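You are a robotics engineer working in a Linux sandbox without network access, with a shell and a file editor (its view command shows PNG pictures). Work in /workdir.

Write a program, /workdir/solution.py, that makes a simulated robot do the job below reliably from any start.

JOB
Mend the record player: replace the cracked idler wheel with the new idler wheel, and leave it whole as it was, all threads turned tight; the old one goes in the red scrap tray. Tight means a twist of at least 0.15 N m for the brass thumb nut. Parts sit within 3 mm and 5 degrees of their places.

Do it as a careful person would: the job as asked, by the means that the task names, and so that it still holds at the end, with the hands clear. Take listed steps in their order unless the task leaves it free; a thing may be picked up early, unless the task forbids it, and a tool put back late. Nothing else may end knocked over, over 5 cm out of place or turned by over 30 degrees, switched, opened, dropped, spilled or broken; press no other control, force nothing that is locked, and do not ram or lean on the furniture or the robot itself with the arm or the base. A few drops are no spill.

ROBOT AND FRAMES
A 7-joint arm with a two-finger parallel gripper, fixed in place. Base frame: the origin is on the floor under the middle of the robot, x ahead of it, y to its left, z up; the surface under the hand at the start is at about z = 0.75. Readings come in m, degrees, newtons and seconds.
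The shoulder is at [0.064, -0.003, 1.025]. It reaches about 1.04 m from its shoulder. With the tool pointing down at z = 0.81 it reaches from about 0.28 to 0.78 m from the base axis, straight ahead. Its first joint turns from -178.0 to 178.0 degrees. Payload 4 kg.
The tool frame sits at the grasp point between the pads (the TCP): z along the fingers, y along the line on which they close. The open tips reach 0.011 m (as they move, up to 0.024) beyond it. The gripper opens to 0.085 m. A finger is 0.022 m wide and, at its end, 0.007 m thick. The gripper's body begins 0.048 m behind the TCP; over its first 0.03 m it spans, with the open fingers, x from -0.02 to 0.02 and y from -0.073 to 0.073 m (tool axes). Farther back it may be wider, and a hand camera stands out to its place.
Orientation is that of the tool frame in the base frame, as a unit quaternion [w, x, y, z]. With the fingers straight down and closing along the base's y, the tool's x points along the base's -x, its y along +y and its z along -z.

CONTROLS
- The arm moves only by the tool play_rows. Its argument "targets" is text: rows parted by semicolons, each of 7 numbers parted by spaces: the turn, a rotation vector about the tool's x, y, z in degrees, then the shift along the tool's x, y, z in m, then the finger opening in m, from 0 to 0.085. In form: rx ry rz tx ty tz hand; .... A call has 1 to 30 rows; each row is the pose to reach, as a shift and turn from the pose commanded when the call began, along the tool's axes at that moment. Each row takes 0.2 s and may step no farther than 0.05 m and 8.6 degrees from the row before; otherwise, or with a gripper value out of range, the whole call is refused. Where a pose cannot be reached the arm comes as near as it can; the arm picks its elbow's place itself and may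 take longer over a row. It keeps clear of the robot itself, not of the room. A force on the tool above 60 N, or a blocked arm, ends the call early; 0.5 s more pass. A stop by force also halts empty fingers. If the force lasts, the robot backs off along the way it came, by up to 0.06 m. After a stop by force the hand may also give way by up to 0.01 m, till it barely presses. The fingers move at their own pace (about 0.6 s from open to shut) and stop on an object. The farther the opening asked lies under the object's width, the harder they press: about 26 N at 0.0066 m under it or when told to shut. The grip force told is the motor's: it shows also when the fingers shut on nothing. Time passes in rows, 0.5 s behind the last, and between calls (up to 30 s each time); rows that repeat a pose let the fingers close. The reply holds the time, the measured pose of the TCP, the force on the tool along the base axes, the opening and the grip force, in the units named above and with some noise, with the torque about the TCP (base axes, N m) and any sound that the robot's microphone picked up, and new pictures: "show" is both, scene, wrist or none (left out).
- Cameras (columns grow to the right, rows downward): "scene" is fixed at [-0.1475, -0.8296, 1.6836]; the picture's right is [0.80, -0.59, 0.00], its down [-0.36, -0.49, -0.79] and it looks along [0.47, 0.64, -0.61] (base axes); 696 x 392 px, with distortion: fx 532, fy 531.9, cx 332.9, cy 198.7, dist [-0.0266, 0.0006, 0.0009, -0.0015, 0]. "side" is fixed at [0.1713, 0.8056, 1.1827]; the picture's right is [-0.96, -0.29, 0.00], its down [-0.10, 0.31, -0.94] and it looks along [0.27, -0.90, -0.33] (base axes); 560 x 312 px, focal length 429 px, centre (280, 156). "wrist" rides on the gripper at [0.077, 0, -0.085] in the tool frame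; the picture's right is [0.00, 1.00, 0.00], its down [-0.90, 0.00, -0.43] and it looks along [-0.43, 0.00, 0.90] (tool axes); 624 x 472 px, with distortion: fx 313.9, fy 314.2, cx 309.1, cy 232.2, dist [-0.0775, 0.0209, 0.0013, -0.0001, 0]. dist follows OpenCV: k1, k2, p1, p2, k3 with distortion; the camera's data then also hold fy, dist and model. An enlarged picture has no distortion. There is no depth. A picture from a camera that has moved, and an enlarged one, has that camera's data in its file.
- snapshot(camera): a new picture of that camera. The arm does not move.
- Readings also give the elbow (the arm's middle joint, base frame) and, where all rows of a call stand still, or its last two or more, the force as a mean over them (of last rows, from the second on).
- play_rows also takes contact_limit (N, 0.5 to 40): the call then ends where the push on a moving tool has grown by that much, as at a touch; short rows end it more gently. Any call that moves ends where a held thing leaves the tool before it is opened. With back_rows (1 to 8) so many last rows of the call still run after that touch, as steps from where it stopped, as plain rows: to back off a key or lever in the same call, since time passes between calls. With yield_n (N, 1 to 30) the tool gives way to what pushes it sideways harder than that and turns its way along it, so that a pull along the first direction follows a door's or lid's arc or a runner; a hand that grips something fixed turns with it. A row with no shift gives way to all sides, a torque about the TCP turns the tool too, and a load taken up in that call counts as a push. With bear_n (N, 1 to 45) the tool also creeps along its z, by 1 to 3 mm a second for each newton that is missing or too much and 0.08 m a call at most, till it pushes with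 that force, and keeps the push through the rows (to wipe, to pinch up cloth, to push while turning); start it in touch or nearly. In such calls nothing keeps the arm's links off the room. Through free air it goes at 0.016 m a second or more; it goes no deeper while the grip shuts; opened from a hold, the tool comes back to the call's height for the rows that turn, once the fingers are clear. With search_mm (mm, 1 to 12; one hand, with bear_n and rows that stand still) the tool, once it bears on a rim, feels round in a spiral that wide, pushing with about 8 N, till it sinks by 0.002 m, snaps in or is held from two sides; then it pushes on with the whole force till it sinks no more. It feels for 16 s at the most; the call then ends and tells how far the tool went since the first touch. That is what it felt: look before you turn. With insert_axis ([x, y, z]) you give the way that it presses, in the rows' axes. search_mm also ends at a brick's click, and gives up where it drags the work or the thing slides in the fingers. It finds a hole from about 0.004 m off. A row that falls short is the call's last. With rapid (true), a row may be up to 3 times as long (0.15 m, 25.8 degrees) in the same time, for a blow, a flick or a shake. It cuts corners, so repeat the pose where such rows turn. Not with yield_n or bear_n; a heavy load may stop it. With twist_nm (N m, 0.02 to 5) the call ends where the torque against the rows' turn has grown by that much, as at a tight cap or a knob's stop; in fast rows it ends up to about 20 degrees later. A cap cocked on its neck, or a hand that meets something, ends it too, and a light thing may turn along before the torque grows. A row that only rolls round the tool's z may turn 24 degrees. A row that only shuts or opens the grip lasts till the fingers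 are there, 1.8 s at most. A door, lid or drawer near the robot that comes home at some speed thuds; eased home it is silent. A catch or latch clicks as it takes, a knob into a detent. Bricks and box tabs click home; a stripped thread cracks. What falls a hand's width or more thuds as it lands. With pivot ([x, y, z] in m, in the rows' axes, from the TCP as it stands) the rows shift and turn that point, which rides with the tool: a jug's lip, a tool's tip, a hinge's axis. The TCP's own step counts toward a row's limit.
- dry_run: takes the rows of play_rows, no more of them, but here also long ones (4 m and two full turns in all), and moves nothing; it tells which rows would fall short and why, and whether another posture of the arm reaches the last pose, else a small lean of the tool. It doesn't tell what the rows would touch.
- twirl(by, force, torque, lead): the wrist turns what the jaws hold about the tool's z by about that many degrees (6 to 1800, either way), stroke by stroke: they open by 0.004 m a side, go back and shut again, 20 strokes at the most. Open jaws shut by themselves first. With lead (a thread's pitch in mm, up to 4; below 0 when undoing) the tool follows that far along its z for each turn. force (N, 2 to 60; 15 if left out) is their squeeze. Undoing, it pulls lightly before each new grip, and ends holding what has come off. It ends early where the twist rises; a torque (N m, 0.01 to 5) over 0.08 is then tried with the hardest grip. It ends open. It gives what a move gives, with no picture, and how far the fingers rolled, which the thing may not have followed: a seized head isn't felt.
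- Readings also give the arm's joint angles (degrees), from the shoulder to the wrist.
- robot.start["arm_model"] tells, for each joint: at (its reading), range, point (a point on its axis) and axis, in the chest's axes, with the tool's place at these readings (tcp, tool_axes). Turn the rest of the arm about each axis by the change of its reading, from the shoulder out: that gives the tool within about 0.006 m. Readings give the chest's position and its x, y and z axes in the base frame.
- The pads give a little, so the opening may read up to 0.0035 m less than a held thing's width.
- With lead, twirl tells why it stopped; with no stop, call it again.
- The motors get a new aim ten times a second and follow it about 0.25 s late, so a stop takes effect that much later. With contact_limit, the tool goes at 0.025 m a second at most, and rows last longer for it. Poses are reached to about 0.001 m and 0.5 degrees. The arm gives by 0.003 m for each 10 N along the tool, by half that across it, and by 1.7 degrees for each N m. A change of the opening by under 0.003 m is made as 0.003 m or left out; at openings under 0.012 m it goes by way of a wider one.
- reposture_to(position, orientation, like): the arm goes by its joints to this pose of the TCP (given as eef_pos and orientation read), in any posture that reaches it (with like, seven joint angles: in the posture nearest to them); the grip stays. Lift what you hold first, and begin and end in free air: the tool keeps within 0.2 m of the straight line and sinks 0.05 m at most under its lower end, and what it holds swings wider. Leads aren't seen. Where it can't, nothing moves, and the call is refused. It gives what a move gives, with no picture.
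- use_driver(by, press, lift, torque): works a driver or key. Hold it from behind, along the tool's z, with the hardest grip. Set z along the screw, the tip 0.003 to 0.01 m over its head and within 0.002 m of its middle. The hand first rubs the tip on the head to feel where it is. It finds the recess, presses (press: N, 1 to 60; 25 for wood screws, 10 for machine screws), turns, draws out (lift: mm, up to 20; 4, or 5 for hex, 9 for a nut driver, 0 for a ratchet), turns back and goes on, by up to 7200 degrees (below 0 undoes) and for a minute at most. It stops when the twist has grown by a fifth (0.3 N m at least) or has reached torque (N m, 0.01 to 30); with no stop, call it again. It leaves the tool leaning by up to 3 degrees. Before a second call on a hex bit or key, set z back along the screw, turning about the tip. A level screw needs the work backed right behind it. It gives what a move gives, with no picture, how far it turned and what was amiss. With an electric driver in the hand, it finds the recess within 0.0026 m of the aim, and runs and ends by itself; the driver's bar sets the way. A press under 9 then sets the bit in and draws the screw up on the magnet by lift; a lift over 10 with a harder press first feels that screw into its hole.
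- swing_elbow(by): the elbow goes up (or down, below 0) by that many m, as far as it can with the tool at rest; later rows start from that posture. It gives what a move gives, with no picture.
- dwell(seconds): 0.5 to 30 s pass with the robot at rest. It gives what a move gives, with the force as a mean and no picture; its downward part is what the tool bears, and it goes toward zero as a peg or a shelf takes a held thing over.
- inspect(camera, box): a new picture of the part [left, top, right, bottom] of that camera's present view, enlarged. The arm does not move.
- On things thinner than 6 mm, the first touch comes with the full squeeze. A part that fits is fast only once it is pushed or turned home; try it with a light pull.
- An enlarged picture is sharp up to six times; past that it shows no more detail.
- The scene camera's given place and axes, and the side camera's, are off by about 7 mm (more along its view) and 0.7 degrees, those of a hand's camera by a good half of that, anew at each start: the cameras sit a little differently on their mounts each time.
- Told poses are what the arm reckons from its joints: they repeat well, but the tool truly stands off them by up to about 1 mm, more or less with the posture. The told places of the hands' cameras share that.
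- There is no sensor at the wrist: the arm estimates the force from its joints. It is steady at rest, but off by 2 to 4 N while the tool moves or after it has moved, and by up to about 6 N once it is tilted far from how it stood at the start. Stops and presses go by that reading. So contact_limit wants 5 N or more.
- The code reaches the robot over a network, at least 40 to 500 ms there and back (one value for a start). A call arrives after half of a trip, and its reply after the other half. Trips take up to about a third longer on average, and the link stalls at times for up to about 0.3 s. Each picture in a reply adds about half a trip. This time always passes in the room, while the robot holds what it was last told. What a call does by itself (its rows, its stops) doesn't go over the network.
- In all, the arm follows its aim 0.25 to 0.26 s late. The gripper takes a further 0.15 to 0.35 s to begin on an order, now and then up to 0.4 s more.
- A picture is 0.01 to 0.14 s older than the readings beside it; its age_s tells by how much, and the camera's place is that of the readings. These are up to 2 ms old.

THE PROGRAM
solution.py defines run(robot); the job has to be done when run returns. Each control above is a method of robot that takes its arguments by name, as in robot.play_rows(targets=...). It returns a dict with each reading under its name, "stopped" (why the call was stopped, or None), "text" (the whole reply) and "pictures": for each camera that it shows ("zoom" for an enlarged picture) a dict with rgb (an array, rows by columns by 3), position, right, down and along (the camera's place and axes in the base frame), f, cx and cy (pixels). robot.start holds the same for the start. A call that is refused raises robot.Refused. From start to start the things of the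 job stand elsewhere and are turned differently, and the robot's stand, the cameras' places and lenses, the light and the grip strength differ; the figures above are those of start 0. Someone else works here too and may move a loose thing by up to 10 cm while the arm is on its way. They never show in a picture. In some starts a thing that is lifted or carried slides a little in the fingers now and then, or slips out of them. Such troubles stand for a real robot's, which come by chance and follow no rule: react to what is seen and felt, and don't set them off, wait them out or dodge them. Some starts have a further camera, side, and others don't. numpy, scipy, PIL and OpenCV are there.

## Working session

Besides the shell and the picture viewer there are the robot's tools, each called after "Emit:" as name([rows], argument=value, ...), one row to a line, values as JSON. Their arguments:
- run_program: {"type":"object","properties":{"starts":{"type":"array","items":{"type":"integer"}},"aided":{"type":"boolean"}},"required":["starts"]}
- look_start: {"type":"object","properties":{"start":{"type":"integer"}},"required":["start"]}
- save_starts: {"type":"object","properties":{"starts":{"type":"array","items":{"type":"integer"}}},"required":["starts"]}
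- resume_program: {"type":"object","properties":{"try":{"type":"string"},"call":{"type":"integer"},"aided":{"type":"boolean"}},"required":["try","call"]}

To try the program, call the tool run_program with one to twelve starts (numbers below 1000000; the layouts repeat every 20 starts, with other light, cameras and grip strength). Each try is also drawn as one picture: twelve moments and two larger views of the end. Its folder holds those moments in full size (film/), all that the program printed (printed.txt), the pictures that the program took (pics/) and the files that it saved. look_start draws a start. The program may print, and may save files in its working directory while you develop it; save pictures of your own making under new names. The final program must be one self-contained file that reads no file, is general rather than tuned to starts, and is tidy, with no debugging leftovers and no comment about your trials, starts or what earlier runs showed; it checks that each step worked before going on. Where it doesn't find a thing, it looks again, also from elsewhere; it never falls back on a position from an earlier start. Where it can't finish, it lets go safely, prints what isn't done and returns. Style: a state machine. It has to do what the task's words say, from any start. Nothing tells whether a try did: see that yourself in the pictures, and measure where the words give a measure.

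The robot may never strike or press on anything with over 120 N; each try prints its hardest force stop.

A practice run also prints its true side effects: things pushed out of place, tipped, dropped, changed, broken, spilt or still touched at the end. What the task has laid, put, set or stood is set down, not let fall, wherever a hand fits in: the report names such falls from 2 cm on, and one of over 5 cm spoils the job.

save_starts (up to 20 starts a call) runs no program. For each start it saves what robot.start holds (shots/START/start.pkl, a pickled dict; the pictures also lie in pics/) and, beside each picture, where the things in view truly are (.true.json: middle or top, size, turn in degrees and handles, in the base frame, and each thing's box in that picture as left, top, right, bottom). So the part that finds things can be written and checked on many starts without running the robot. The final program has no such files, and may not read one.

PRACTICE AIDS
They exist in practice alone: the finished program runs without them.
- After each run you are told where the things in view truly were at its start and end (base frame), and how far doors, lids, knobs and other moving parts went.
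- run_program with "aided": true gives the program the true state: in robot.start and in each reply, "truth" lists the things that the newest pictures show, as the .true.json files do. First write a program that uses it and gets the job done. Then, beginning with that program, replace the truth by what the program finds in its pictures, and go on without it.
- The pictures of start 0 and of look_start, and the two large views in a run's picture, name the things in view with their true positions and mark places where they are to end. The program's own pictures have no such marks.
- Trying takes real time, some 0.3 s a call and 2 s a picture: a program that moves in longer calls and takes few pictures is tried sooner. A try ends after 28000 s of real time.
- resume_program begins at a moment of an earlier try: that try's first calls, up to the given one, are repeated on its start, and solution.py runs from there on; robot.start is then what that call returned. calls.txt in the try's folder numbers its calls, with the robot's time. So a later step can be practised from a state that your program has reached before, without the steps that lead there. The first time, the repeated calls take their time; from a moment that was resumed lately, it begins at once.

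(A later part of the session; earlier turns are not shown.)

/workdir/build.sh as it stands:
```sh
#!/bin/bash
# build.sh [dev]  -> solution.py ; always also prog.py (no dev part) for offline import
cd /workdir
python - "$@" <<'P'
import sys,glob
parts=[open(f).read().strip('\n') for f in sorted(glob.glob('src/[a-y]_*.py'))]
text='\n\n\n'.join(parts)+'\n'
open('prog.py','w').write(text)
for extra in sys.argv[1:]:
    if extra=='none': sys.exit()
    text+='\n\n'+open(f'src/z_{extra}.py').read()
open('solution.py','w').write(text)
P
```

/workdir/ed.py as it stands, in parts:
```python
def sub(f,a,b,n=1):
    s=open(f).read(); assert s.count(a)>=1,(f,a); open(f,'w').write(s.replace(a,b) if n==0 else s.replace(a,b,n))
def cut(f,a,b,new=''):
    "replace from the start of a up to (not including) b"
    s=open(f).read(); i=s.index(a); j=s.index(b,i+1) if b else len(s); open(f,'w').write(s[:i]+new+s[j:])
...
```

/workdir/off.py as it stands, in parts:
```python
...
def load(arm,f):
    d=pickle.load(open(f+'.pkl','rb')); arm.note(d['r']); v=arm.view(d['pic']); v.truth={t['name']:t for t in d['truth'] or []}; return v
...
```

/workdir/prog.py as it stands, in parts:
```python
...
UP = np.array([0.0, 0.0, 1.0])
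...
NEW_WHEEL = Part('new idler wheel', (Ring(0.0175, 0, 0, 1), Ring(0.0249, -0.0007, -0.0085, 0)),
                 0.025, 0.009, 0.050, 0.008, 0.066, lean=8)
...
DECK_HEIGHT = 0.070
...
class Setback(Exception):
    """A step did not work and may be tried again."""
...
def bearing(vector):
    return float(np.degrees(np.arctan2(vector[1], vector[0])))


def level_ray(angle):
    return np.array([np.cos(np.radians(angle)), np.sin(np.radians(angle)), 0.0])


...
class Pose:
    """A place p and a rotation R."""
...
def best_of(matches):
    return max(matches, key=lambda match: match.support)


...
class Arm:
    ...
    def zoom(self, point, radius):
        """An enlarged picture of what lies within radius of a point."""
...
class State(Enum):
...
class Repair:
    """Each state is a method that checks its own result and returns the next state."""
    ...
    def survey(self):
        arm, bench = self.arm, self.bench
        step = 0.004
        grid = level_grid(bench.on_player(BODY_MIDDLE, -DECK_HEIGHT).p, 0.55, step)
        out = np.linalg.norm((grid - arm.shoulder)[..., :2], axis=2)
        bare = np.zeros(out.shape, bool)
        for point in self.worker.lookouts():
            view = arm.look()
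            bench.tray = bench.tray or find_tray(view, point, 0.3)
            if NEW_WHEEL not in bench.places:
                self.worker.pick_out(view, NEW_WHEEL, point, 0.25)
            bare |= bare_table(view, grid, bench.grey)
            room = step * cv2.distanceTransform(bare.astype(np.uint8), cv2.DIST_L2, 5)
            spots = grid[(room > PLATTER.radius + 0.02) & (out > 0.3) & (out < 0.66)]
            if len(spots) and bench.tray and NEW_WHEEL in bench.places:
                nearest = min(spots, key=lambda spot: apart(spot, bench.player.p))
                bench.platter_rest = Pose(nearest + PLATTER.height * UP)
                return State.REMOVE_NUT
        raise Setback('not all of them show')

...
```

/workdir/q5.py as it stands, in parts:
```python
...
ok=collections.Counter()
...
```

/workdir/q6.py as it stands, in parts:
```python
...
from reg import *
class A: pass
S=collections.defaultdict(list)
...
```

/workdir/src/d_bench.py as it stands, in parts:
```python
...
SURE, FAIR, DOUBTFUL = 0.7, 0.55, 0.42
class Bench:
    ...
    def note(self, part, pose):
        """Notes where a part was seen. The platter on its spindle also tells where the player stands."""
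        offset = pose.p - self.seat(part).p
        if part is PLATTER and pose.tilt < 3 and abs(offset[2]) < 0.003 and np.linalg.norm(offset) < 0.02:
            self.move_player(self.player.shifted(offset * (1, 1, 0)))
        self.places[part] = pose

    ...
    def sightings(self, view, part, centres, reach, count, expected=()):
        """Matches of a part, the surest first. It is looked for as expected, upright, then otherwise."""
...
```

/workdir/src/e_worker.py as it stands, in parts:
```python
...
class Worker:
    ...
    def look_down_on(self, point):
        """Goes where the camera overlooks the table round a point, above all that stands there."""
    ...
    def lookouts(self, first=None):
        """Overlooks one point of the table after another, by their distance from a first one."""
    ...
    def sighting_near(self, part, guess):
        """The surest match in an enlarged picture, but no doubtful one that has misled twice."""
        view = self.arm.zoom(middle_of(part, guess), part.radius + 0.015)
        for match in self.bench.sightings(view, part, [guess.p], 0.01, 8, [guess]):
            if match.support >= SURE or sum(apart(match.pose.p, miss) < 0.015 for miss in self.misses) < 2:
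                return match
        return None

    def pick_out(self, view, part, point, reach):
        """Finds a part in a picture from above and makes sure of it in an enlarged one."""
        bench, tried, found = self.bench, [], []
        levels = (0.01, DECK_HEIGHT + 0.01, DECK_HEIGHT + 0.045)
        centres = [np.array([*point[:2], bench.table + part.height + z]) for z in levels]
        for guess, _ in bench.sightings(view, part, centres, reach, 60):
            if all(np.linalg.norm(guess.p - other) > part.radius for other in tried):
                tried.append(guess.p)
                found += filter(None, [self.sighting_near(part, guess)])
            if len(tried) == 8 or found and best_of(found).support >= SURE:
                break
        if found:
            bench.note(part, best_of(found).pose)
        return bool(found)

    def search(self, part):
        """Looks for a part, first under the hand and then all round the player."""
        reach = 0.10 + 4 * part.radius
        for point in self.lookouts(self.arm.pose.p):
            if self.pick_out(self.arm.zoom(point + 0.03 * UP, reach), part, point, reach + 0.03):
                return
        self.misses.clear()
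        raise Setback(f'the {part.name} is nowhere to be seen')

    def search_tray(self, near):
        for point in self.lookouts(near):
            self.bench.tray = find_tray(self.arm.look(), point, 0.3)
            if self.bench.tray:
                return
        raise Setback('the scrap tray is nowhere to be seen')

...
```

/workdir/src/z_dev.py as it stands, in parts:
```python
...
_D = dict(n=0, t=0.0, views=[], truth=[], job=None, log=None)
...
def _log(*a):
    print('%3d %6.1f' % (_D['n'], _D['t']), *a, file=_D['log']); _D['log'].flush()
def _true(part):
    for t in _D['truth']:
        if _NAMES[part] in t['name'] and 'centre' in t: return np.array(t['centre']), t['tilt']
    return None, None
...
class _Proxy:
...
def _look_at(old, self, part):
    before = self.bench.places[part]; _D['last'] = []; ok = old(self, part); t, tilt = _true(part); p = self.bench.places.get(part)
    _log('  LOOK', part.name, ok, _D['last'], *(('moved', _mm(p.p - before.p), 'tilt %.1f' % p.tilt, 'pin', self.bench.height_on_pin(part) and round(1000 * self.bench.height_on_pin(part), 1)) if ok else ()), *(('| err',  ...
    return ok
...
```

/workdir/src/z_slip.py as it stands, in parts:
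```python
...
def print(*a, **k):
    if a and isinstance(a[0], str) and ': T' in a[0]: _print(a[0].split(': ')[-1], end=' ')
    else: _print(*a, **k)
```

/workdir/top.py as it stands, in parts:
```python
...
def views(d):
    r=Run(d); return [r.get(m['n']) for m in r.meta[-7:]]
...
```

```bash
cd /workdir; python - <<'E'
from ed import *
cut(E,'    def pick_out(','    def search_tray','''    def pick_out(self, view, part, point, reach):
        """The best match of a part in a picture from above, as an enlarged picture confirms it."""
        bench, tried, found = self.bench, [], []
        levels = (0.01, DECK_HEIGHT + 0.01, DECK_HEIGHT + 0.045)
        centres = [np.array([*point[:2], bench.table + part.height + z]) for z in levels]
        for guess, _ in bench.sightings(view, part, centres, reach, 60):
            if all(np.linalg.norm(guess.p - other) > part.radius for other in tried):
                tried.append(guess.p)
                found += filter(None, [self.sighting_near(part, guess)])
            if len(tried) == 8 or found and best_of(found).support >= SURE:
                break
        return best_of(found) if found else None

    def search(self, part):
        """Looks for a part under the hand, then all round. A doubtful match needs a second viewpoint."""
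        reach = min(0.10 + 4 * part.radius, 0.25)
        for point in self.lookouts(self.arm.pose.p):
            match = self.pick_out(self.arm.zoom(point + 0.03 * UP, reach), part, point, reach + 0.03)
            if match and match.support < SURE:
                self.look_down_on(match.pose.p + 0.12 * level_ray(bearing(match.pose.p - point)))
                match = self.sighting_near(part, match.pose)
            if match:
                self.bench.note(part, match.pose)
                return
        self.misses.clear()
        raise Setback(f'the {part.name} is nowhere to be seen')

''')
sub(F,'''            if NEW_WHEEL not in bench.places:
                self.worker.pick_out(view, NEW_WHEEL, point, 0.25)
''','''            match = NEW_WHEEL not in bench.places and self.worker.pick_out(view, NEW_WHEEL, point, 0.25)
            if match and match.support >= SURE:
                bench.note(NEW_WHEEL, match.pose)
''')
sub(Z,"t, tilt = _true(part); p = self.bench.places.get(part)\n    _log('  PICK', part.name, ok,","t, tilt = _true(part); p = ok and ok.pose\n    _log('  PICK', part.name, bool(ok),")
E
sed -i 's/^class A:/class A:\n    grips=lambda s,p: True/' q6.py; grep -n "class A" -A3 q6.py | head; ./build.sh none; (OMP_NUM_THREADS=1 nohup python -u q5.py > q5.out 2>&1 &) ; OMP_NUM_THREADS=1 python q6.py 2>&1 | cut -c1-170 | tail -12; cat mkres.py src/z_res.py src/z_exp.py
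```

```text
3:class A:
4-    grips=lambda s,p: True pass
5-S=collections.defaultdict(list)
6-for d in runs('014','016'):
  File "/workdir/q6.py", line 4
    grips=lambda s,p: True pass
                           ^^^^
SyntaxError: invalid syntax
# mkres.py RUNDIR N : writes src/z_res.py, which rebuilds the program's knowledge at call N of that run
import sys,pickle,base64,zlib,re,numpy as np
d,n=sys.argv[1],int(sys.argv[2]); s=int(re.search(r'start(\d+)',d).group(1))
views=pickle.load(open(f'runs/{d}/views.pkl','rb'))
m=[v for v in views if v['n']>=n][0] if len(sys.argv)<4 else [v for v in views if v['n']==int(sys.argv[3])][0]
L=lambda x: x.tolist() if isinstance(x,np.ndarray) else [L(y) for y in x] if isinstance(x,(list,tuple)) else {k:L(y) for k,y in x.items()} if isinstance(x,dict) else float(x) if isinstance(x,np.floating) else x
try: st=pickle.load(open(f'runs/{d}/start.pkl','rb'))
except FileNotFoundError: st=pickle.load(open(f'shots/{s}/start.pkl','rb'))
st={k:v for k,v in st.items() if k not in('truth','text')}
st['pictures']={'wrist':{k:v for k,v in st['pictures']['wrist'].items() if k!='rgb'}}
m={k:m.get(k) for k in('player','tray','grey','places','held','hold','mount','rest')}
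open('src/z_res.py','w').write(f'_RES={L(m)!r}\n_ST={L(st)!r}\n'+'''
def _resume(robot):
    _D['log'] = open('log.txt', 'w'); px = _Proxy(robot); now = robot.start
    _ST['pictures']['wrist']['rgb'] = np.zeros((472, 624, 3)); px.start = _ST
    _D['job'] = job = Repair(px); job.arm.note(now); job.arm.opening = now['finger_gap']
    P = lambda x: x and Pose(x[0], np.array(x[1])); parts = {p.name: p for p in _NAMES}
    b = job.bench; b.player, b.tray, b.grey, b.platter_rest = P(_RES['player']), P(_RES['tray']), np.array(_RES['grey']), P(_RES['rest'])
    b.places = {parts[k]: P(x) for k, x in _RES['places'].items()}; job.arm.mount = P(_RES['mount'])
    job.arm.held = parts.get(_RES['held']); job.worker.hold = P(_RES['hold'])
    if job.arm.held: job.arm.opening = 0.0
    return job
def run(robot):
    t0 = time.time(); job = _resume(robot)
    try: _after(job)
    except Exception: print(traceback.format_exc()[-900:])
    finally:
        pickle.dump(_D['views'], open('views.pkl', 'wb')); print('calls', _D['n'], 'sim %.0f real %.0f' % (_D['t'], time.time() - t0))
''')
_RES={'player': [[0.47548078421069845, -0.03294615109395253, 0.8196636479149833], [[0.10452846830367958, 0.9945218948389636, -6.546906715344732e-08], [-0.9945218948389655, 0.1045284683036794, -6.824612900736683e-09], [5.6154357237495324e-11, 6.582378705206545e-08, 0.9999999999999979]]], 'tray': [[0.5781467572277512, -0.3270109275315526, 0.7536636479149833], [[0.07669661727336308, -0.9970544763947572, 0.0], [0.9970544763947572, 0.07669661727336308, 0.0], [0.0, 0.0, 1.0]]], 'grey': [177.1171875, 189.05859375, 190.3125], 'places': {'cracked idler wheel': [[0.43688255194855946, -0.07229632960671079, 0.8344636451194433], [[0.10452846830367943, 0.9945218948389628, -6.546906715344729e-08], [-0.9945218948389642,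 0.10452846830367936, -6.824612900736681e-09], [5.615435723749597e-11, 6.582378705206541e-08, 0.9999999999999973]]], 'keeper cap': [[0.43688255113019614, -0.07229632969201849, 0.8469636451194432], [[0.10452846830367943, 0.9945218948389628, -6.546906715344729e-08], [-0.9945218948389642, 0.10452846830367936, -6.824612900736681e-09], [5.615435723749597e-11, 6.582378705206541e-08, 0.9999999999999973]]], 'platter': [[0.4754807811336523, -0.03294615141470932, 0.8666636479149833], [[0.10452846830367943, 0.9945218948389628, -6.546906715344729e-08], [-0.9945218948389642, 0.10452846830367936, -6.824612900736681e-09], [5.615435723749597e-11, 6.582378705206541e-08, 0.9999999999999973]]], 'new idler wheel': [[0.5902595245947081, 0.19008615722426872, 0.7746465593080649], [[0.9999999230114183, -9.505014461769088e-06, -0.0003922840964130745], [9.24804153776346e-06, 0.9999997854021122, -0.0006550650372851504], [0.0003922902386323882, 0.0006550613589930042, 0.9999997085014498]]]}, 'held': None, 'hold': None, 'mount': [[0.07640534769190777, -0.0011656013373805333, -0.07386451974486256], [[-0.0028726029721941704, -0.9045274765308108, -0.4264056664175185], [0.9999787346520557, -0.00010178446538977546, -0.006520727229129993], [0.005854775472915403, -0.42641533021307576, 0.9045085338256549]]], 'rest': [[0.41620565017987576, 0.21530846037741455, 0.7916636479149833], [[1.0, 0.0, 0.0], [0.0, 1.0, 0.0], [0.0, 0.0, 1.0]]]}
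_ST={'stopped': None, 't': 0.0, 'eef_pos': [0.4119, -0.2056, 1.1059], 'orientation': [0.0, 0.0, 1.0, -0.002], 'ft_force': [0.0, 0.0, 0.0], 'wrist_torque': [0.0, 0.0, 0.0], 'finger_gap': 0.0851, 'grip_force': 0.1, 'joint angles': [-5.1, 13.6, 33.4, 81.7, -7.2, 86.9, -141.9], 'elbow': [0.161, -0.0152, 1.4331], 'chest position': [-0.0001, -0.0001, 1.0248], 'chest axes': [[1.0, -0.0004, 0.0], [0.0004, 1.0, 0.0], [0.0, 0.0, 1.0]], 'pictures': {'wrist': {'position': [0.3367, -0.2052, 1.1907], 'right': [0.0001, 1.0, -0.005], 'down': [0.9027, 0.0021, 0.4303], 'along': [0.4303, -0.0046, -0.9027], 'f': 313.9, 'cx': 309.1, 'cy': 232.2, 'fy': 314.2, 'dist': [-0.0775, 0.0209, 0.0013, -0.0001, 0.0], 'model': 'radial', 'age_s': 0.015}}, 'arm_model': {'at': [-5.07, 13.57, 33.44, 81.67, -7.22, 86.85, -141.85], 'range': [[-175.0, 175.0], [-126.0, 126.0], [-175.0, 175.0], [2.0, 145.0], [-175.0, 175.0], [-117.0, 117.0], [-175.0, 175.0]], 'point': [[0.06, 0.0, -0.1284], [0.0595, -0.0054, 0.0], [0.1081, -0.0161, 0.2045], [0.1612, -0.0154, 0.4082], [0.3287, -0.139, 0.3963], [0.412, -0.2043, 0.3907], [0.412, -0.2049, 0.2233]], 'axis': [[0.0, 0.0, 1.0], [0.0884, 0.9961, 0.0], [-0.2337, 0.0207, -0.9721], [0.6073, 0.7839, -0.1293], [-0.7852, 0.617, 0.0529], [0.6177, 0.7864, -0.0039], [0.0008, 0.0043, 1.0]], 'slides': [False, False, False, False, False, False, False], 'tcp': [0.4118, -0.2055, 0.0812], 'tool_axes': [[-1.0, 0.0001, 0.0008], [0.0001, 1.0, -0.0043], [-0.0008, -0.0043, -1.0]]}}

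def _resume(robot):
    _D['log'] = open('log.txt', 'w'); px = _Proxy(robot); now = robot.start
    _ST['pictures']['wrist']['rgb'] = np.zeros((472, 624, 3)); px.start = _ST
    _D['job'] = job = Repair(px); job.arm.note(now); job.arm.opening = now['finger_gap']
    P = lambda x: x and Pose(x[0], np.array(x[1])); parts = {p.name: p for p in _NAMES}
    b = job.bench; b.player, b.tray, b.grey, b.platter_rest = P(_RES['player']), P(_RES['tray']), np.array(_RES['grey']), P(_RES['rest'])
    b.places = {parts[k]: P(x) for k, x in _RES['places'].items()}; job.arm.mount = P(_RES['mount'])
    job.arm.held = parts.get(_RES['held']); job.worker.hold = P(_RES['hold'])
    if job.arm.held: job.arm.opening = 0.0
    return job
def run(robot):
    t0 = time.time(); job = _resume(robot)
    try: _after(job)
    except Exception: print(traceback.format_exc()[-900:])
    finally:
        pickle.dump(_D['views'], open('views.pkl', 'wb')); print('calls', _D['n'], 'sim %.0f real %.0f' % (_D['t'], time.time() - t0))
def _after(job):
    arm, w, b = job.arm, job.worker, job.bench
    def say(tag):
        r = arm.reply; print(tag, _mm(arm.pose.p), r['ft_force'], r.get('wrist_torque'), r['stopped'] and r['stopped'][:70], [l for l in r['text'].split('\n') if 'heard' in l])
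    b.places[NUT] = b.seat(NUT).shifted(0.0054 * UP)
    w.straddle(NUT); say('straddle'); print(list(arm.reply))
    arm.set_opening(0.0); say('shut')
    for k in range(6):
        arm.shift(0.0015 * UP); say('up')
    for k in range(4):
        arm.play([arm.pose @ Pose((0, 0, 0), turn(UP, -15))]); say('turn')
```

```bash
cd /workdir; sed -i '4s/.*/    grips=lambda s,p: True/' q6.py; cat > mkmulti.py <<'E'
# mkmulti.py RUN:N:STATE:STOP ... : src/z_multi.py, which resumes the state machine at any of these moments
import sys,pickle,numpy as np
L=lambda x: x.tolist() if isinstance(x,np.ndarray) else [L(y) for y in x] if isinstance(x,(list,tuple)) else {k:L(y) for k,y in x.items()} if isinstance(x,dict) else float(x) if isinstance(x,np.floating) else x
cases=[]
for a in sys.argv[1:]:
    d,n,state,stop=a.split(':'); m=[v for v in pickle.load(open(f'runs/{d}/views.pkl','rb')) if v['n']==int(n)][0]
    st={k:v for k,v in pickle.load(open(f'runs/{d}/start.pkl','rb')).items() if k not in('truth','text')}
    cases.append(L(dict(res={k:m.get(k) for k in('player','tray','grey','places','held','hold','mount','rest','tool')},st=st,state=state,stop=stop)))
open('src/z_multi.py','w').write(f'_CASES={cases!r}\n'+'''
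def run(robot):
    t0 = time.time(); _D['log'] = open('log.txt', 'w'); px = _Proxy(robot); now = robot.start
    case = min(_CASES, key=lambda c: np.linalg.norm(np.subtract(c['res']['tool'][0], now['eef_pos']))); R, S = case['res'], case['st']
    pickle.dump(S, open('start.pkl', 'wb'))
    S['pictures']['wrist']['rgb'] = np.zeros((472, 624, 3)); px.start = S
    _D['job'] = job = Repair(px); job.arm.note(now); job.arm.opening = now['finger_gap']
    P = lambda x: x and Pose(x[0], np.array(x[1])); parts = {p.name: p for p in _NAMES}
    b = job.bench; b.player, b.tray, b.grey, b.platter_rest = P(R['player']), P(R['tray']), np.array(R['grey']), P(R['rest'])
    b.places = {parts[k]: P(x) for k, x in R['places'].items()}; job.arm.mount = P(R['mount'])
    job.arm.held = parts.get(R['held']); job.worker.hold = P(R['hold'])
    if job.arm.held: job.arm.opening = 0.0
    job.find_player = lambda: State[case['state']]
    if case['stop']: setattr(job, case['stop'].lower(), lambda: State.DONE)
    try: job.run()
    except Exception: print(traceback.format_exc()[-900:])
    finally:
        pickle.dump(_D['views'], open('views.pkl', 'wb')); print('calls', _D['n'], 'sim %.0f real %.0f' % (_D['t'], time.time() - t0))
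''')
E
S=SCRAP_OLD_WHEEL:FIT_NEW_WHEEL; N=FIT_NEW_WHEEL:FIT_CAP
python mkmulti.py 020_start100:168:$S 020_start109:218:$S 020_start102:215:$S 020_start107:241:$N 020_start103:201:$N 020_start105:165:$S 020_start111:162:$S 020_start104:196:SCRAP_OLD_WHEEL:FIT_CAP; ./build.sh dev multi; sed -n '168p' runs/020_start100/calls.txt; OMP_NUM_THREADS=1 python q6.py 2>&1 | cut -c1-170 | tail -8
```

```text
168 420.3 s snapshot
014_start2 0.12 [-0.1, 0.1, 1.3] [-0.    0.02 -0.02]
014_start3 0.12 [-0.1, 0.1, -6.8] [-0.02  0.01 -0.02]
014_start4 0.13 [-0.1, -0.0, -3.4] [-0.02 -0.01  0.01]
014_start5 0.08 [-0.1, -0.0, -1.6] [-0.01  0.   -0.  ]
014_start6 0.11 [-0.1, -0.1, -1.6] [-0.02 -0.02  0.01]
014_start7 0.09 [-0.1, 0.0, -4.5] [-0.02  0.   -0.01]
014_start8 0.08 [-0.1, -0.0, -4.6] [-0.01 -0.01  0.01]
014_start9 0.12 [-0.0, -0.0, -10.7] [ 0.   -0.01  0.  ]
```

Emit:
resume_program(try="020_start100", call=168, aided=true)

```text
start 100: the program ran to its end; ended at 526 s after 45 calls; force stops 0; side effects: none; picture: runs/021_start100/film.png
truly, at the start (base frame, m): portable record player middle [0.388, -0.012, 0.815], turned -97.0 degrees; new idler wheel middle [0.59, 0.29, 0.771], turned 180.0 degrees; record platter middle [0.399, 0.032, 0.846], turned -97.0 degrees; brass thumb nut middle [0.399, 0.032, 0.873], turned -97.0 degrees; red scrap tray top [0.582, -0.27, 0.754], turned -109.0 degrees; spares board middle [0.59, 0.29, 0.762], turned -90.0 degrees
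truly, at the end (base frame, m): portable record player middle [0.388, -0.012, 0.815], turned -97.0 degrees; new idler wheel middle [0.59, 0.29, 0.771], turned 180.0 degrees; record platter middle [0.383, 0.287, 0.771], turned -71.0 degrees; white keeper cap middle [0.362, -0.062, 0.826], turned -116.0 degrees; brass thumb nut middle [0.429, -0.079, 0.826], turned -66.0 degrees; cracked idler wheel middle [0.582, -0.27, 0.758], turned -82.0 degrees; red scrap tray top [0.582, -0.27, 0.754], turned -109.0 degrees; red scrap tray middle [0.582, -0.27, 0.764], turned -109.0 degrees; record player leaflet middle [0.762, 0.042, 0.883], turned -91.0 degrees
The record player is mended.
calls 45 sim 526 real 160
```

Emit:
resume_program(try="020_start102", call=215, aided=true)

```text
start 102: the program ran to its end; ended at 562 s after 32 calls; force stops 0; side effects: none; picture: runs/022_start102/film.png
truly, at the start (base frame, m): portable record player middle [0.272, 0.348, 0.815], turned -39.0 degrees; new idler wheel middle [0.237, 0.661, 0.771], turned -135.0 degrees; record platter middle [0.24, 0.381, 0.846], turned -39.0 degrees; brass thumb nut middle [0.24, 0.381, 0.873], turned -39.0 degrees; red scrap tray top [0.617, 0.258, 0.754], turned -47.0 degrees; red scrap tray middle [0.617, 0.258, 0.764], turned -47.0 degrees
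truly, at the end (base frame, m): portable record player middle [0.272, 0.348, 0.815], turned -39.0 degrees; new idler wheel middle [0.237, 0.661, 0.771], turned -135.0 degrees; record platter middle [0.068, 0.542, 0.771], turned -17.0 degrees; white keeper cap middle [0.299, 0.302, 0.826], turned 25.0 degrees; brass thumb nut middle [0.35, 0.348, 0.826], turned -34.0 degrees; cracked idler wheel middle [0.617, 0.258, 0.758], turned 27.0 degrees; red scrap tray top [0.617, 0.258, 0.754], turned -47.0 degrees; red scrap tray middle [0.617, 0.258, 0.764], turned -47.0 degrees; record player leaflet middle [0.554, 0.603, 0.883], turned -47.0 degrees
[11] Could not put the cracked wheel in the scrap tray: the fingers met something beside the cracked idler wheel
The record player is mended.
calls 32 sim 562 real 68
```

Emit:
resume_program(try="020_start107", call=241, aided=true)

```text
start 107: the program ran to its end; ended at 733 s after 49 calls; force stops 0; side effects: none; picture: runs/023_start107/film.png
truly, at the start (base frame, m): portable record player middle [0.328, 0.304, 0.815], turned -39.0 degrees; new idler wheel middle [0.283, 0.622, 0.771], turned -135.0 degrees; record platter middle [0.296, 0.336, 0.846], turned -39.0 degrees; brass thumb nut middle [0.296, 0.336, 0.873], turned -39.0 degrees; red scrap tray top [0.641, 0.197, 0.754], turned -41.0 degrees; red scrap tray middle [0.641, 0.197, 0.764], turned -41.0 degrees; record player leaflet middle [0.56, 0.598, 0.883], turned -48.0 degrees
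truly, at the end (base frame, m): portable record player middle [0.328, 0.304, 0.815], turned -39.0 degrees; new idler wheel middle [0.298, 0.281, 0.83], turned 113.0 degrees; record platter middle [0.122, 0.509, 0.771], turned -16.0 degrees; white keeper cap middle [0.357, 0.255, 0.826], turned 25.0 degrees; brass thumb nut middle [0.407, 0.305, 0.826], turned -64.0 degrees; cracked idler wheel middle [0.642, 0.196, 0.758], turned -170.0 degrees; red scrap tray top [0.641, 0.197, 0.754], turned -41.0 degrees
The record player is mended.
calls 49 sim 732 real 172
```

Emit:
resume_program(try="020_start109", call=218, aided=true)

```text
start 109: the program ran to its end; ended at 659 s after 40 calls; force stops 0; side effects: none; picture: runs/024_start109/film.png
truly, at the start (base frame, m): portable record player middle [0.474, -0.078, 0.815], turned -84.0 degrees; new idler wheel middle [0.59, 0.19, 0.771], turned 180.0 degrees; record platter middle [0.475, -0.033, 0.846], turned -84.0 degrees; brass thumb nut middle [0.475, -0.033, 0.873], turned -84.0 degrees; red scrap tray top [0.576, -0.328, 0.754], turned -94.0 degrees; record player leaflet middle [0.769, -0.085, 0.883], turned -89.0 degrees; red scrap tray middle [0.576, -0.328, 0.764], turned -94.0 degrees
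truly, at the end (base frame, m): portable record player middle [0.474, -0.078, 0.815], turned -84.0 degrees; new idler wheel middle [0.59, 0.19, 0.771], turned 180.0 degrees; record platter middle [0.415, 0.232, 0.771], turned -48.0 degrees; white keeper cap middle [0.46, -0.133, 0.826], turned -128.0 degrees; brass thumb nut middle [0.53, -0.133, 0.826], turned -87.0 degrees; cracked idler wheel middle [0.577, -0.33, 0.758], turned -63.0 degrees; red scrap tray top [0.576, -0.33, 0.754], turned -94.0 degrees; red scrap tray middle [0.576, -0.33, 0.764], turned -94.0 degrees; record player leaflet middle [0.769, -0.085, 0.883], turned -89.0 degrees
The record player is mended.
calls 40 sim 659 real 151
```

Emit:
resume_program(try="020_start103", call=201, aided=true)

```text
start 103: the program ran to its end; ended at 515 s after 36 calls; force stops 0; side effects: none; picture: runs/025_start103/film.png
truly, at the start (base frame, m): portable record player middle [0.377, 0.442, 0.815], turned -41.0 degrees; new idler wheel middle [0.286, 0.717, 0.771], turned -134.0 degrees; record platter middle [0.347, 0.476, 0.846], turned -41.0 degrees; brass thumb nut middle [0.347, 0.476, 0.873], turned -41.0 degrees; red scrap tray top [0.618, 0.296, 0.754], turned -52.0 degrees
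truly, at the end (base frame, m): portable record player middle [0.377, 0.442, 0.815], turned -41.0 degrees; new idler wheel middle [0.346, 0.421, 0.83], turned -68.0 degrees; record platter middle [0.109, 0.655, 0.771], turned -20.0 degrees; white keeper cap middle [0.404, 0.392, 0.826], turned 26.0 degrees; brass thumb nut middle [0.456, 0.438, 0.826], turned 96.0 degrees; cracked idler wheel middle [0.619, 0.296, 0.758], turned -68.0 degrees; red scrap tray top [0.619, 0.296, 0.754], turned -52.0 degrees; record player leaflet middle [0.597, 0.625, 0.883], turned -47.0 degrees; red scrap tray middle [0.619, 0.296, 0.764], turned -52.0 degrees; spares board middle [0.286, 0.717, 0.762], turned -44.0 degrees
The record player is mended.
calls 36 sim 515 real 76
```

Emit:
resume_program(try="020_start105", call=165, aided=true)

```text
start 105: the program ran to its end; ended at 584 s after 80 calls; force stops 0; side effects: ph scrap tipped; ph scrap was pushed out of place; ph worn is still touched; ph scrap is still touched; picture: runs/026_start105/film.png
truly, at the start (base frame, m): portable record player middle [0.485, -0.067, 0.815], turned -85.0 degrees; new idler wheel middle [0.589, 0.2, 0.771], turned 175.0 degrees; record platter middle [0.486, -0.022, 0.846], turned -85.0 degrees; brass thumb nut middle [0.486, -0.022, 0.873], turned -85.0 degrees; red scrap tray top [0.591, -0.364, 0.754], turned -95.0 degrees; record player leaflet middle [0.76, -0.06, 0.883], turned -90.0 degrees; red scrap tray middle [0.591, -0.364, 0.764], turned -95.0 degrees; spares board middle [0.589, 0.2, 0.762], turned -95.0 degrees
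truly, at the end (base frame, m): portable record player middle [0.485, -0.068, 0.815], turned -84.0 degrees; new idler wheel middle [0.589, 0.2, 0.771], turned 175.0 degrees; record platter middle [0.418, 0.224, 0.771], turned -50.0 degrees; white keeper cap middle [0.47, -0.122, 0.826], turned -82.0 degrees; brass thumb nut middle [0.542, -0.124, 0.826], turned -9.0 degrees; cracked idler wheel middle [0.629, 0.373, 1.082], turned 23.0 degrees; red scrap tray top [0.659, 0.427, 1.109], turned 36.0 degrees; red scrap tray middle [0.653, 0.423, 1.115], turned 36.0 degrees; spares board middle [0.589, 0.2, 0.762], turned -95.0 degrees
[79] Could not put the cracked wheel in the scrap tray: the scrap tray is nowhere to be seen
[80] ution.py", line 1501, in _new
    def _new(self, *a, **k): return fn(old, self, *a, **k)
                                    ~~^^^^^^^^^^^^^^^^^^^^
  File "solution.py", line 1543, in _state
    try: nxt = old(self)
               ~~~^^^^^^
  File "solution.py", line 1417, in scrap_old_wheel
    worker.set_down(lambda: bench.tray.shifted(OLD_WHEEL.height * UP), watch_tray)
    ~~~~~~~~~~~~~~~^^^^^^^^^^^^^^^^^^^^^^^^^^^^^^^^^^^^^^^^^^^^^^^^^^^^^^^^^^^^^^^
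  File "solution.py", line 1217, in set_down
    self.bring_over(target, 0.015 if self.bench.over_player(target().p) else 0.055, watch)
                                                            ~~~~~~^^
  File "solution.py", line 1417, in <lambda>
    worker.set_down(lambda: bench.tray.shifted(OLD_WHEEL.height * UP), watch_tray)
                            ^^^^^^^^^^^^^^^^^^
AttributeError: 'NoneType' object has no attribute 'shifted'

calls 80 sim 584 real 324
```

Emit:
resume_program(try="020_start111", call=162, aided=true)

```text
start 111: the program ran to its end; ended at 475 s after 39 calls; force stops 0; side effects: none; picture: runs/027_start111/film.png
truly, at the start (base frame, m): portable record player middle [0.47, -0.02, 0.815], turned -81.0 degrees; new idler wheel middle [0.607, 0.261, 0.771], turned 179.0 degrees; record platter middle [0.468, 0.026, 0.846], turned -81.0 degrees; brass thumb nut middle [0.468, 0.026, 0.873], turned -81.0 degrees; red scrap tray top [0.59, -0.27, 0.754], turned -90.0 degrees; spares board middle [0.607, 0.261, 0.762], turned -91.0 degrees
truly, at the end (base frame, m): portable record player middle [0.47, -0.02, 0.815], turned -81.0 degrees; new idler wheel middle [0.607, 0.261, 0.771], turned 179.0 degrees; record platter middle [0.423, 0.266, 0.771], turned -48.0 degrees; white keeper cap middle [0.458, -0.074, 0.826], turned -26.0 degrees; brass thumb nut middle [0.53, -0.072, 0.826], turned 147.0 degrees; cracked idler wheel middle [0.591, -0.27, 0.758], turned -62.0 degrees; red scrap tray top [0.59, -0.27, 0.754], turned -90.0 degrees; red scrap tray middle [0.59, -0.27, 0.764], turned -90.0 degrees; record player leaflet middle [0.757, -0.021, 0.883], turned -90.0 degrees
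The record player is mended.
calls 39 sim 475 real 135
```

Emit:
resume_program(try="020_start104", call=196, aided=true)

```text
start 104: the program ran to its end; ended at 592 s after 60 calls; force stops 0; side effects: none; picture: runs/028_start104/film.png
truly, at the start (base frame, m): portable record player middle [0.472, 0.327, 0.815], turned -37.0 degrees; new idler wheel middle [0.349, 0.543, 0.771], turned -132.0 degrees; record platter middle [0.439, 0.359, 0.846], turned -37.0 degrees; brass thumb nut middle [0.439, 0.359, 0.873], turned -37.0 degrees; red scrap tray top [0.714, 0.134, 0.754], turned -45.0 degrees; record player leaflet middle [0.65, 0.495, 0.883], turned -45.0 degrees; spares board middle [0.349, 0.543, 0.762], turned -42.0 degrees
truly, at the end (base frame, m): portable record player middle [0.472, 0.327, 0.815], turned -37.0 degrees; new idler wheel middle [0.442, 0.303, 0.83], turned 88.0 degrees; record platter middle [0.189, 0.622, 0.771], turned -6.0 degrees; white keeper cap middle [0.503, 0.28, 0.826], turned 17.0 degrees; brass thumb nut middle [0.552, 0.33, 0.826], turned 43.0 degrees; cracked idler wheel middle [0.715, 0.134, 0.758], turned -5.0 degrees; red scrap tray top [0.714, 0.134, 0.754], turned -45.0 degrees; record player leaflet middle [0.65, 0.495, 0.883], turned -45.0 degrees; spares board middle [0.349, 0.544, 0.762], turned -42.0 degrees; red scrap tray middle [0.714, 0.134, 0.764], turned -45.0 degrees
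The record player is mended.
calls 60 sim 592 real 245
```

```bash
cd /workdir; for n in 021 022 023 024 025 026 027 028; do python anom.py $n 130; done; cut -c1-170 q5.out
```

```text
== 021_start100
 3 422.6 PICK cracked idler wheel False [] None None | true [537.0 -210.0 774.0] 63
 7 442.9 PICK cracked idler wheel True [(0.9, 62)] [534.7 -211.0 774.2] 62 | true [537.0 -210.0 774.0] 63
 27 498.9 LOOK cracked idler wheel True [(0.91, 1)] moved [-1.0 2.6 -6.2] tilt 1.1 pin None | err [-0.8 -1.0 -0.2] tilt 0
== 022_start102
 4 517.6 PICK cracked idler wheel True [(0.89, 0)] [335.7 308.2 823.6] 0 | true [335.0 309.0 824.0] 0
 11 531.2 SETBACK the fingers met something beside the cracked idler wheel
== 023_start107
 3 616.8 PICK new idler wheel True [(0.98, 89)] [294.6 301.0 844.3] 89 | true [294.0 301.0 845.0] 90
 28 687.1 LOOK new idler wheel False [(1.0, 0)] | err [4.6 -5.0 7.9] tilt 180
 39 708.6 HOLD new idler wheel slid(tool) [-0.4 0.5 0.2] tilt 1.9 | err(tool) [-1.1 -0.4 2.0] tilt 179
 44 724.7 press.play 6 {'bear_n': 9, 'search_mm': 4} [295.7 278.6 848.4] stopped in row 6: it sank and bears again, or is held fro
== 024_start109
 4 559.4 PICK cracked idler wheel True [(0.89, 61)] [522.2 -253.7 775.0] 61 | true [522.0 -253.0 774.0] 119
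 22 626.5 LOOK cracked idler wheel True [(0.95, 1)] moved [0.1 3.4 -12.1] tilt 1.1 pin None | err [0.8 -0.4 -0.1] tilt 180
 31 643.3 HOLD cracked idler wheel slid(tool) [-0.4 0.5 1.0] tilt 2.9 | err(tool) [-1.1 -0.2 1.6] tilt 179
== 025_start103
 4 464.6 PICK new idler wheel True [(0.97, 34)] [206.4 612.9 766.8] 34 | true [206.0 613.0 768.0] 36
== 026_start105
 3 420.1 PICK cracked idler wheel True [(0.93, 35)] [570.7 -316.1 773.1] 35 | true [571.0 -317.0 772.0] 35
 21 469.4 LOOK cracked idler wheel False [None] | err [-57.0 -38.8 -5.3] tilt 31
 25 475.1 PICK cracked idler wheel True [(0.96, 30)] [537.6 65.3 845.9] 30 | true [538.0 65.0 848.0] 31
 79 582.4 SETBACK the scrap tray is nowhere to be seen
 80 583.8 SETBACK 'NoneType' object has no attribute 'shifted'
== 027_start111
 4 402.2 PICK cracked idler wheel True [(0.92, 53)] [430.0 -25.1 843.4] 53 | true [429.0 -25.0 843.0] 53
== 028_start104
 4 475.5 PICK cracked idler wheel True [(0.94, 23)] [504.9 264.0 832.2] 23 | true [506.0 264.0 834.0] 23
 42 560.9 LOOK new idler wheel False [(0.98, 30)] | err [5.8 -3.6 -5.6] tilt 31
014_start4 78 platter tilt 33 (1, '0.98', 33, [0.2, -0.1, 0.2]) 1.5s []
016_start14 228 cracked idler wheel tilt 0 (1, '0.78', 2, [-2.1, 2.1, -8.9]) 0.6s []
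016_start15 126 thumb nut tilt 40 (1, '0.64', 41, [-0.5, -0.8, -2.9]) 19.2s []
016_start16 107 thumb nut tilt 42 (1, '0.65', 42, [0.5, -1.0, -1.4]) 19.1s []
016_start19 177 keeper cap tilt 23 (1, '0.71', 21, [0.7, 0.2, 0.0]) 3.4s []
016_start7 63 thumb nut tilt 41 (1, '0.63', 42, [1.1, -0.1, 0.2]) 16.6s []
016_start7 69 thumb nut tilt 41 (1, '0.70', 42, [-0.8, -0.8, 0.6]) 14.7s []
016_start7 135 thumb nut tilt 41 (1, '0.70', 42, [-0.7, -0.7, 0.6]) 15.3s []
016_start7 173 thumb nut tilt 41 (1, '0.66', 10, [2.3, -1.8, 17.8]) 16.4s []
016_start7 220 thumb nut tilt 41 (1, '0.71', 43, [-0.6, -1.0, 0.8]) 19.2s []
016_start7 255 thumb nut tilt 41 (1, '0.69', 42, [-0.3, -1.0, 0.4]) 19.5s []
016_start7 301 thumb nut tilt 41 (1, '0.69', 43, [-0.5, -1.3, 1.1]) 19.3s []
016_start7 339 thumb nut tilt 41 (1, '0.66', 9, [2.2, -2.0, 17.4]) 16.9s []
016_start7 386 thumb nut tilt 41 (1, '0.70', 43, [-0.7, -0.8, 1.0]) 14.7s []
016_start7 421 thumb nut tilt 41 (1, '0.69', 42, [-0.4, -1.1, 0.5]) 15.7s []
016_start7 468 thumb nut tilt 41 (1, '0.69', 43, [-0.7, -0.8, 0.9]) 15.8s []
016_start7 506 thumb nut tilt 41 (1, '0.69', 42, [-0.5, -1.1, 0.5]) 17.1s []
016_start7 552 thumb nut tilt 41 (1, '0.66', 12, [1.9, -1.5, 18.2]) 18.7s []
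016_start7 589 thumb nut tilt 41 (1, '0.69', 42, [-0.3, -1.0, 0.5]) 23.8s []
Counter({('thumb nut', True): 37, ('new idler wheel', True): 25, ('keeper cap', True): 18, ('platter', True): 4, ('cracked idler wheel', True): 2})
016_start12 0 thumb nut tilt 180 (1, '0.82', 180, [-0.1, 0.5, -1.0]) 2.5s []
016_start17 0 thumb nut tilt 180 (1, '0.78', 180, [-0.6, -0.4, -0.6]) 2.4s []
016_start16 0 thumb nut tilt 90 (1, '0.51', 92, [-0.4, -0.3, -0.9]) 21.4s []
016_start18 0 thumb nut tilt 90 None 18.8s []
016_start0 0 thumb nut tilt 90 (2, '0.47', 0, [-2.0, -0.2, -7.4]) 24.4s [('0.65', [91, 51, 13])]
016_start2 0 thumb nut tilt 90 (1, '0.69', 90, [0.3, 0.8, -0.2]) 19.8s []
016_start5 0 thumb nut tilt 90 (1, '0.53', 92, [-1.3, 0.1, 0.0]) 15.7s []
016_start13 0 keeper cap tilt 87 (1, '0.93', 91, [0.8, 0.3, -0.2]) 18.0s []
016_start14 0 keeper cap tilt 88 (1, '0.70', 89, [0.5, -1.4, -0.4]) 21.4s []
016_start15 0 keeper cap tilt 87 (1, '0.90', 87, [0.0, 0.6, -0.2]) 24.3s []
016_start19 0 keeper cap tilt 87 (1, '0.82', 87, [0.3, -0.1, -0.9]) 24.8s []
```

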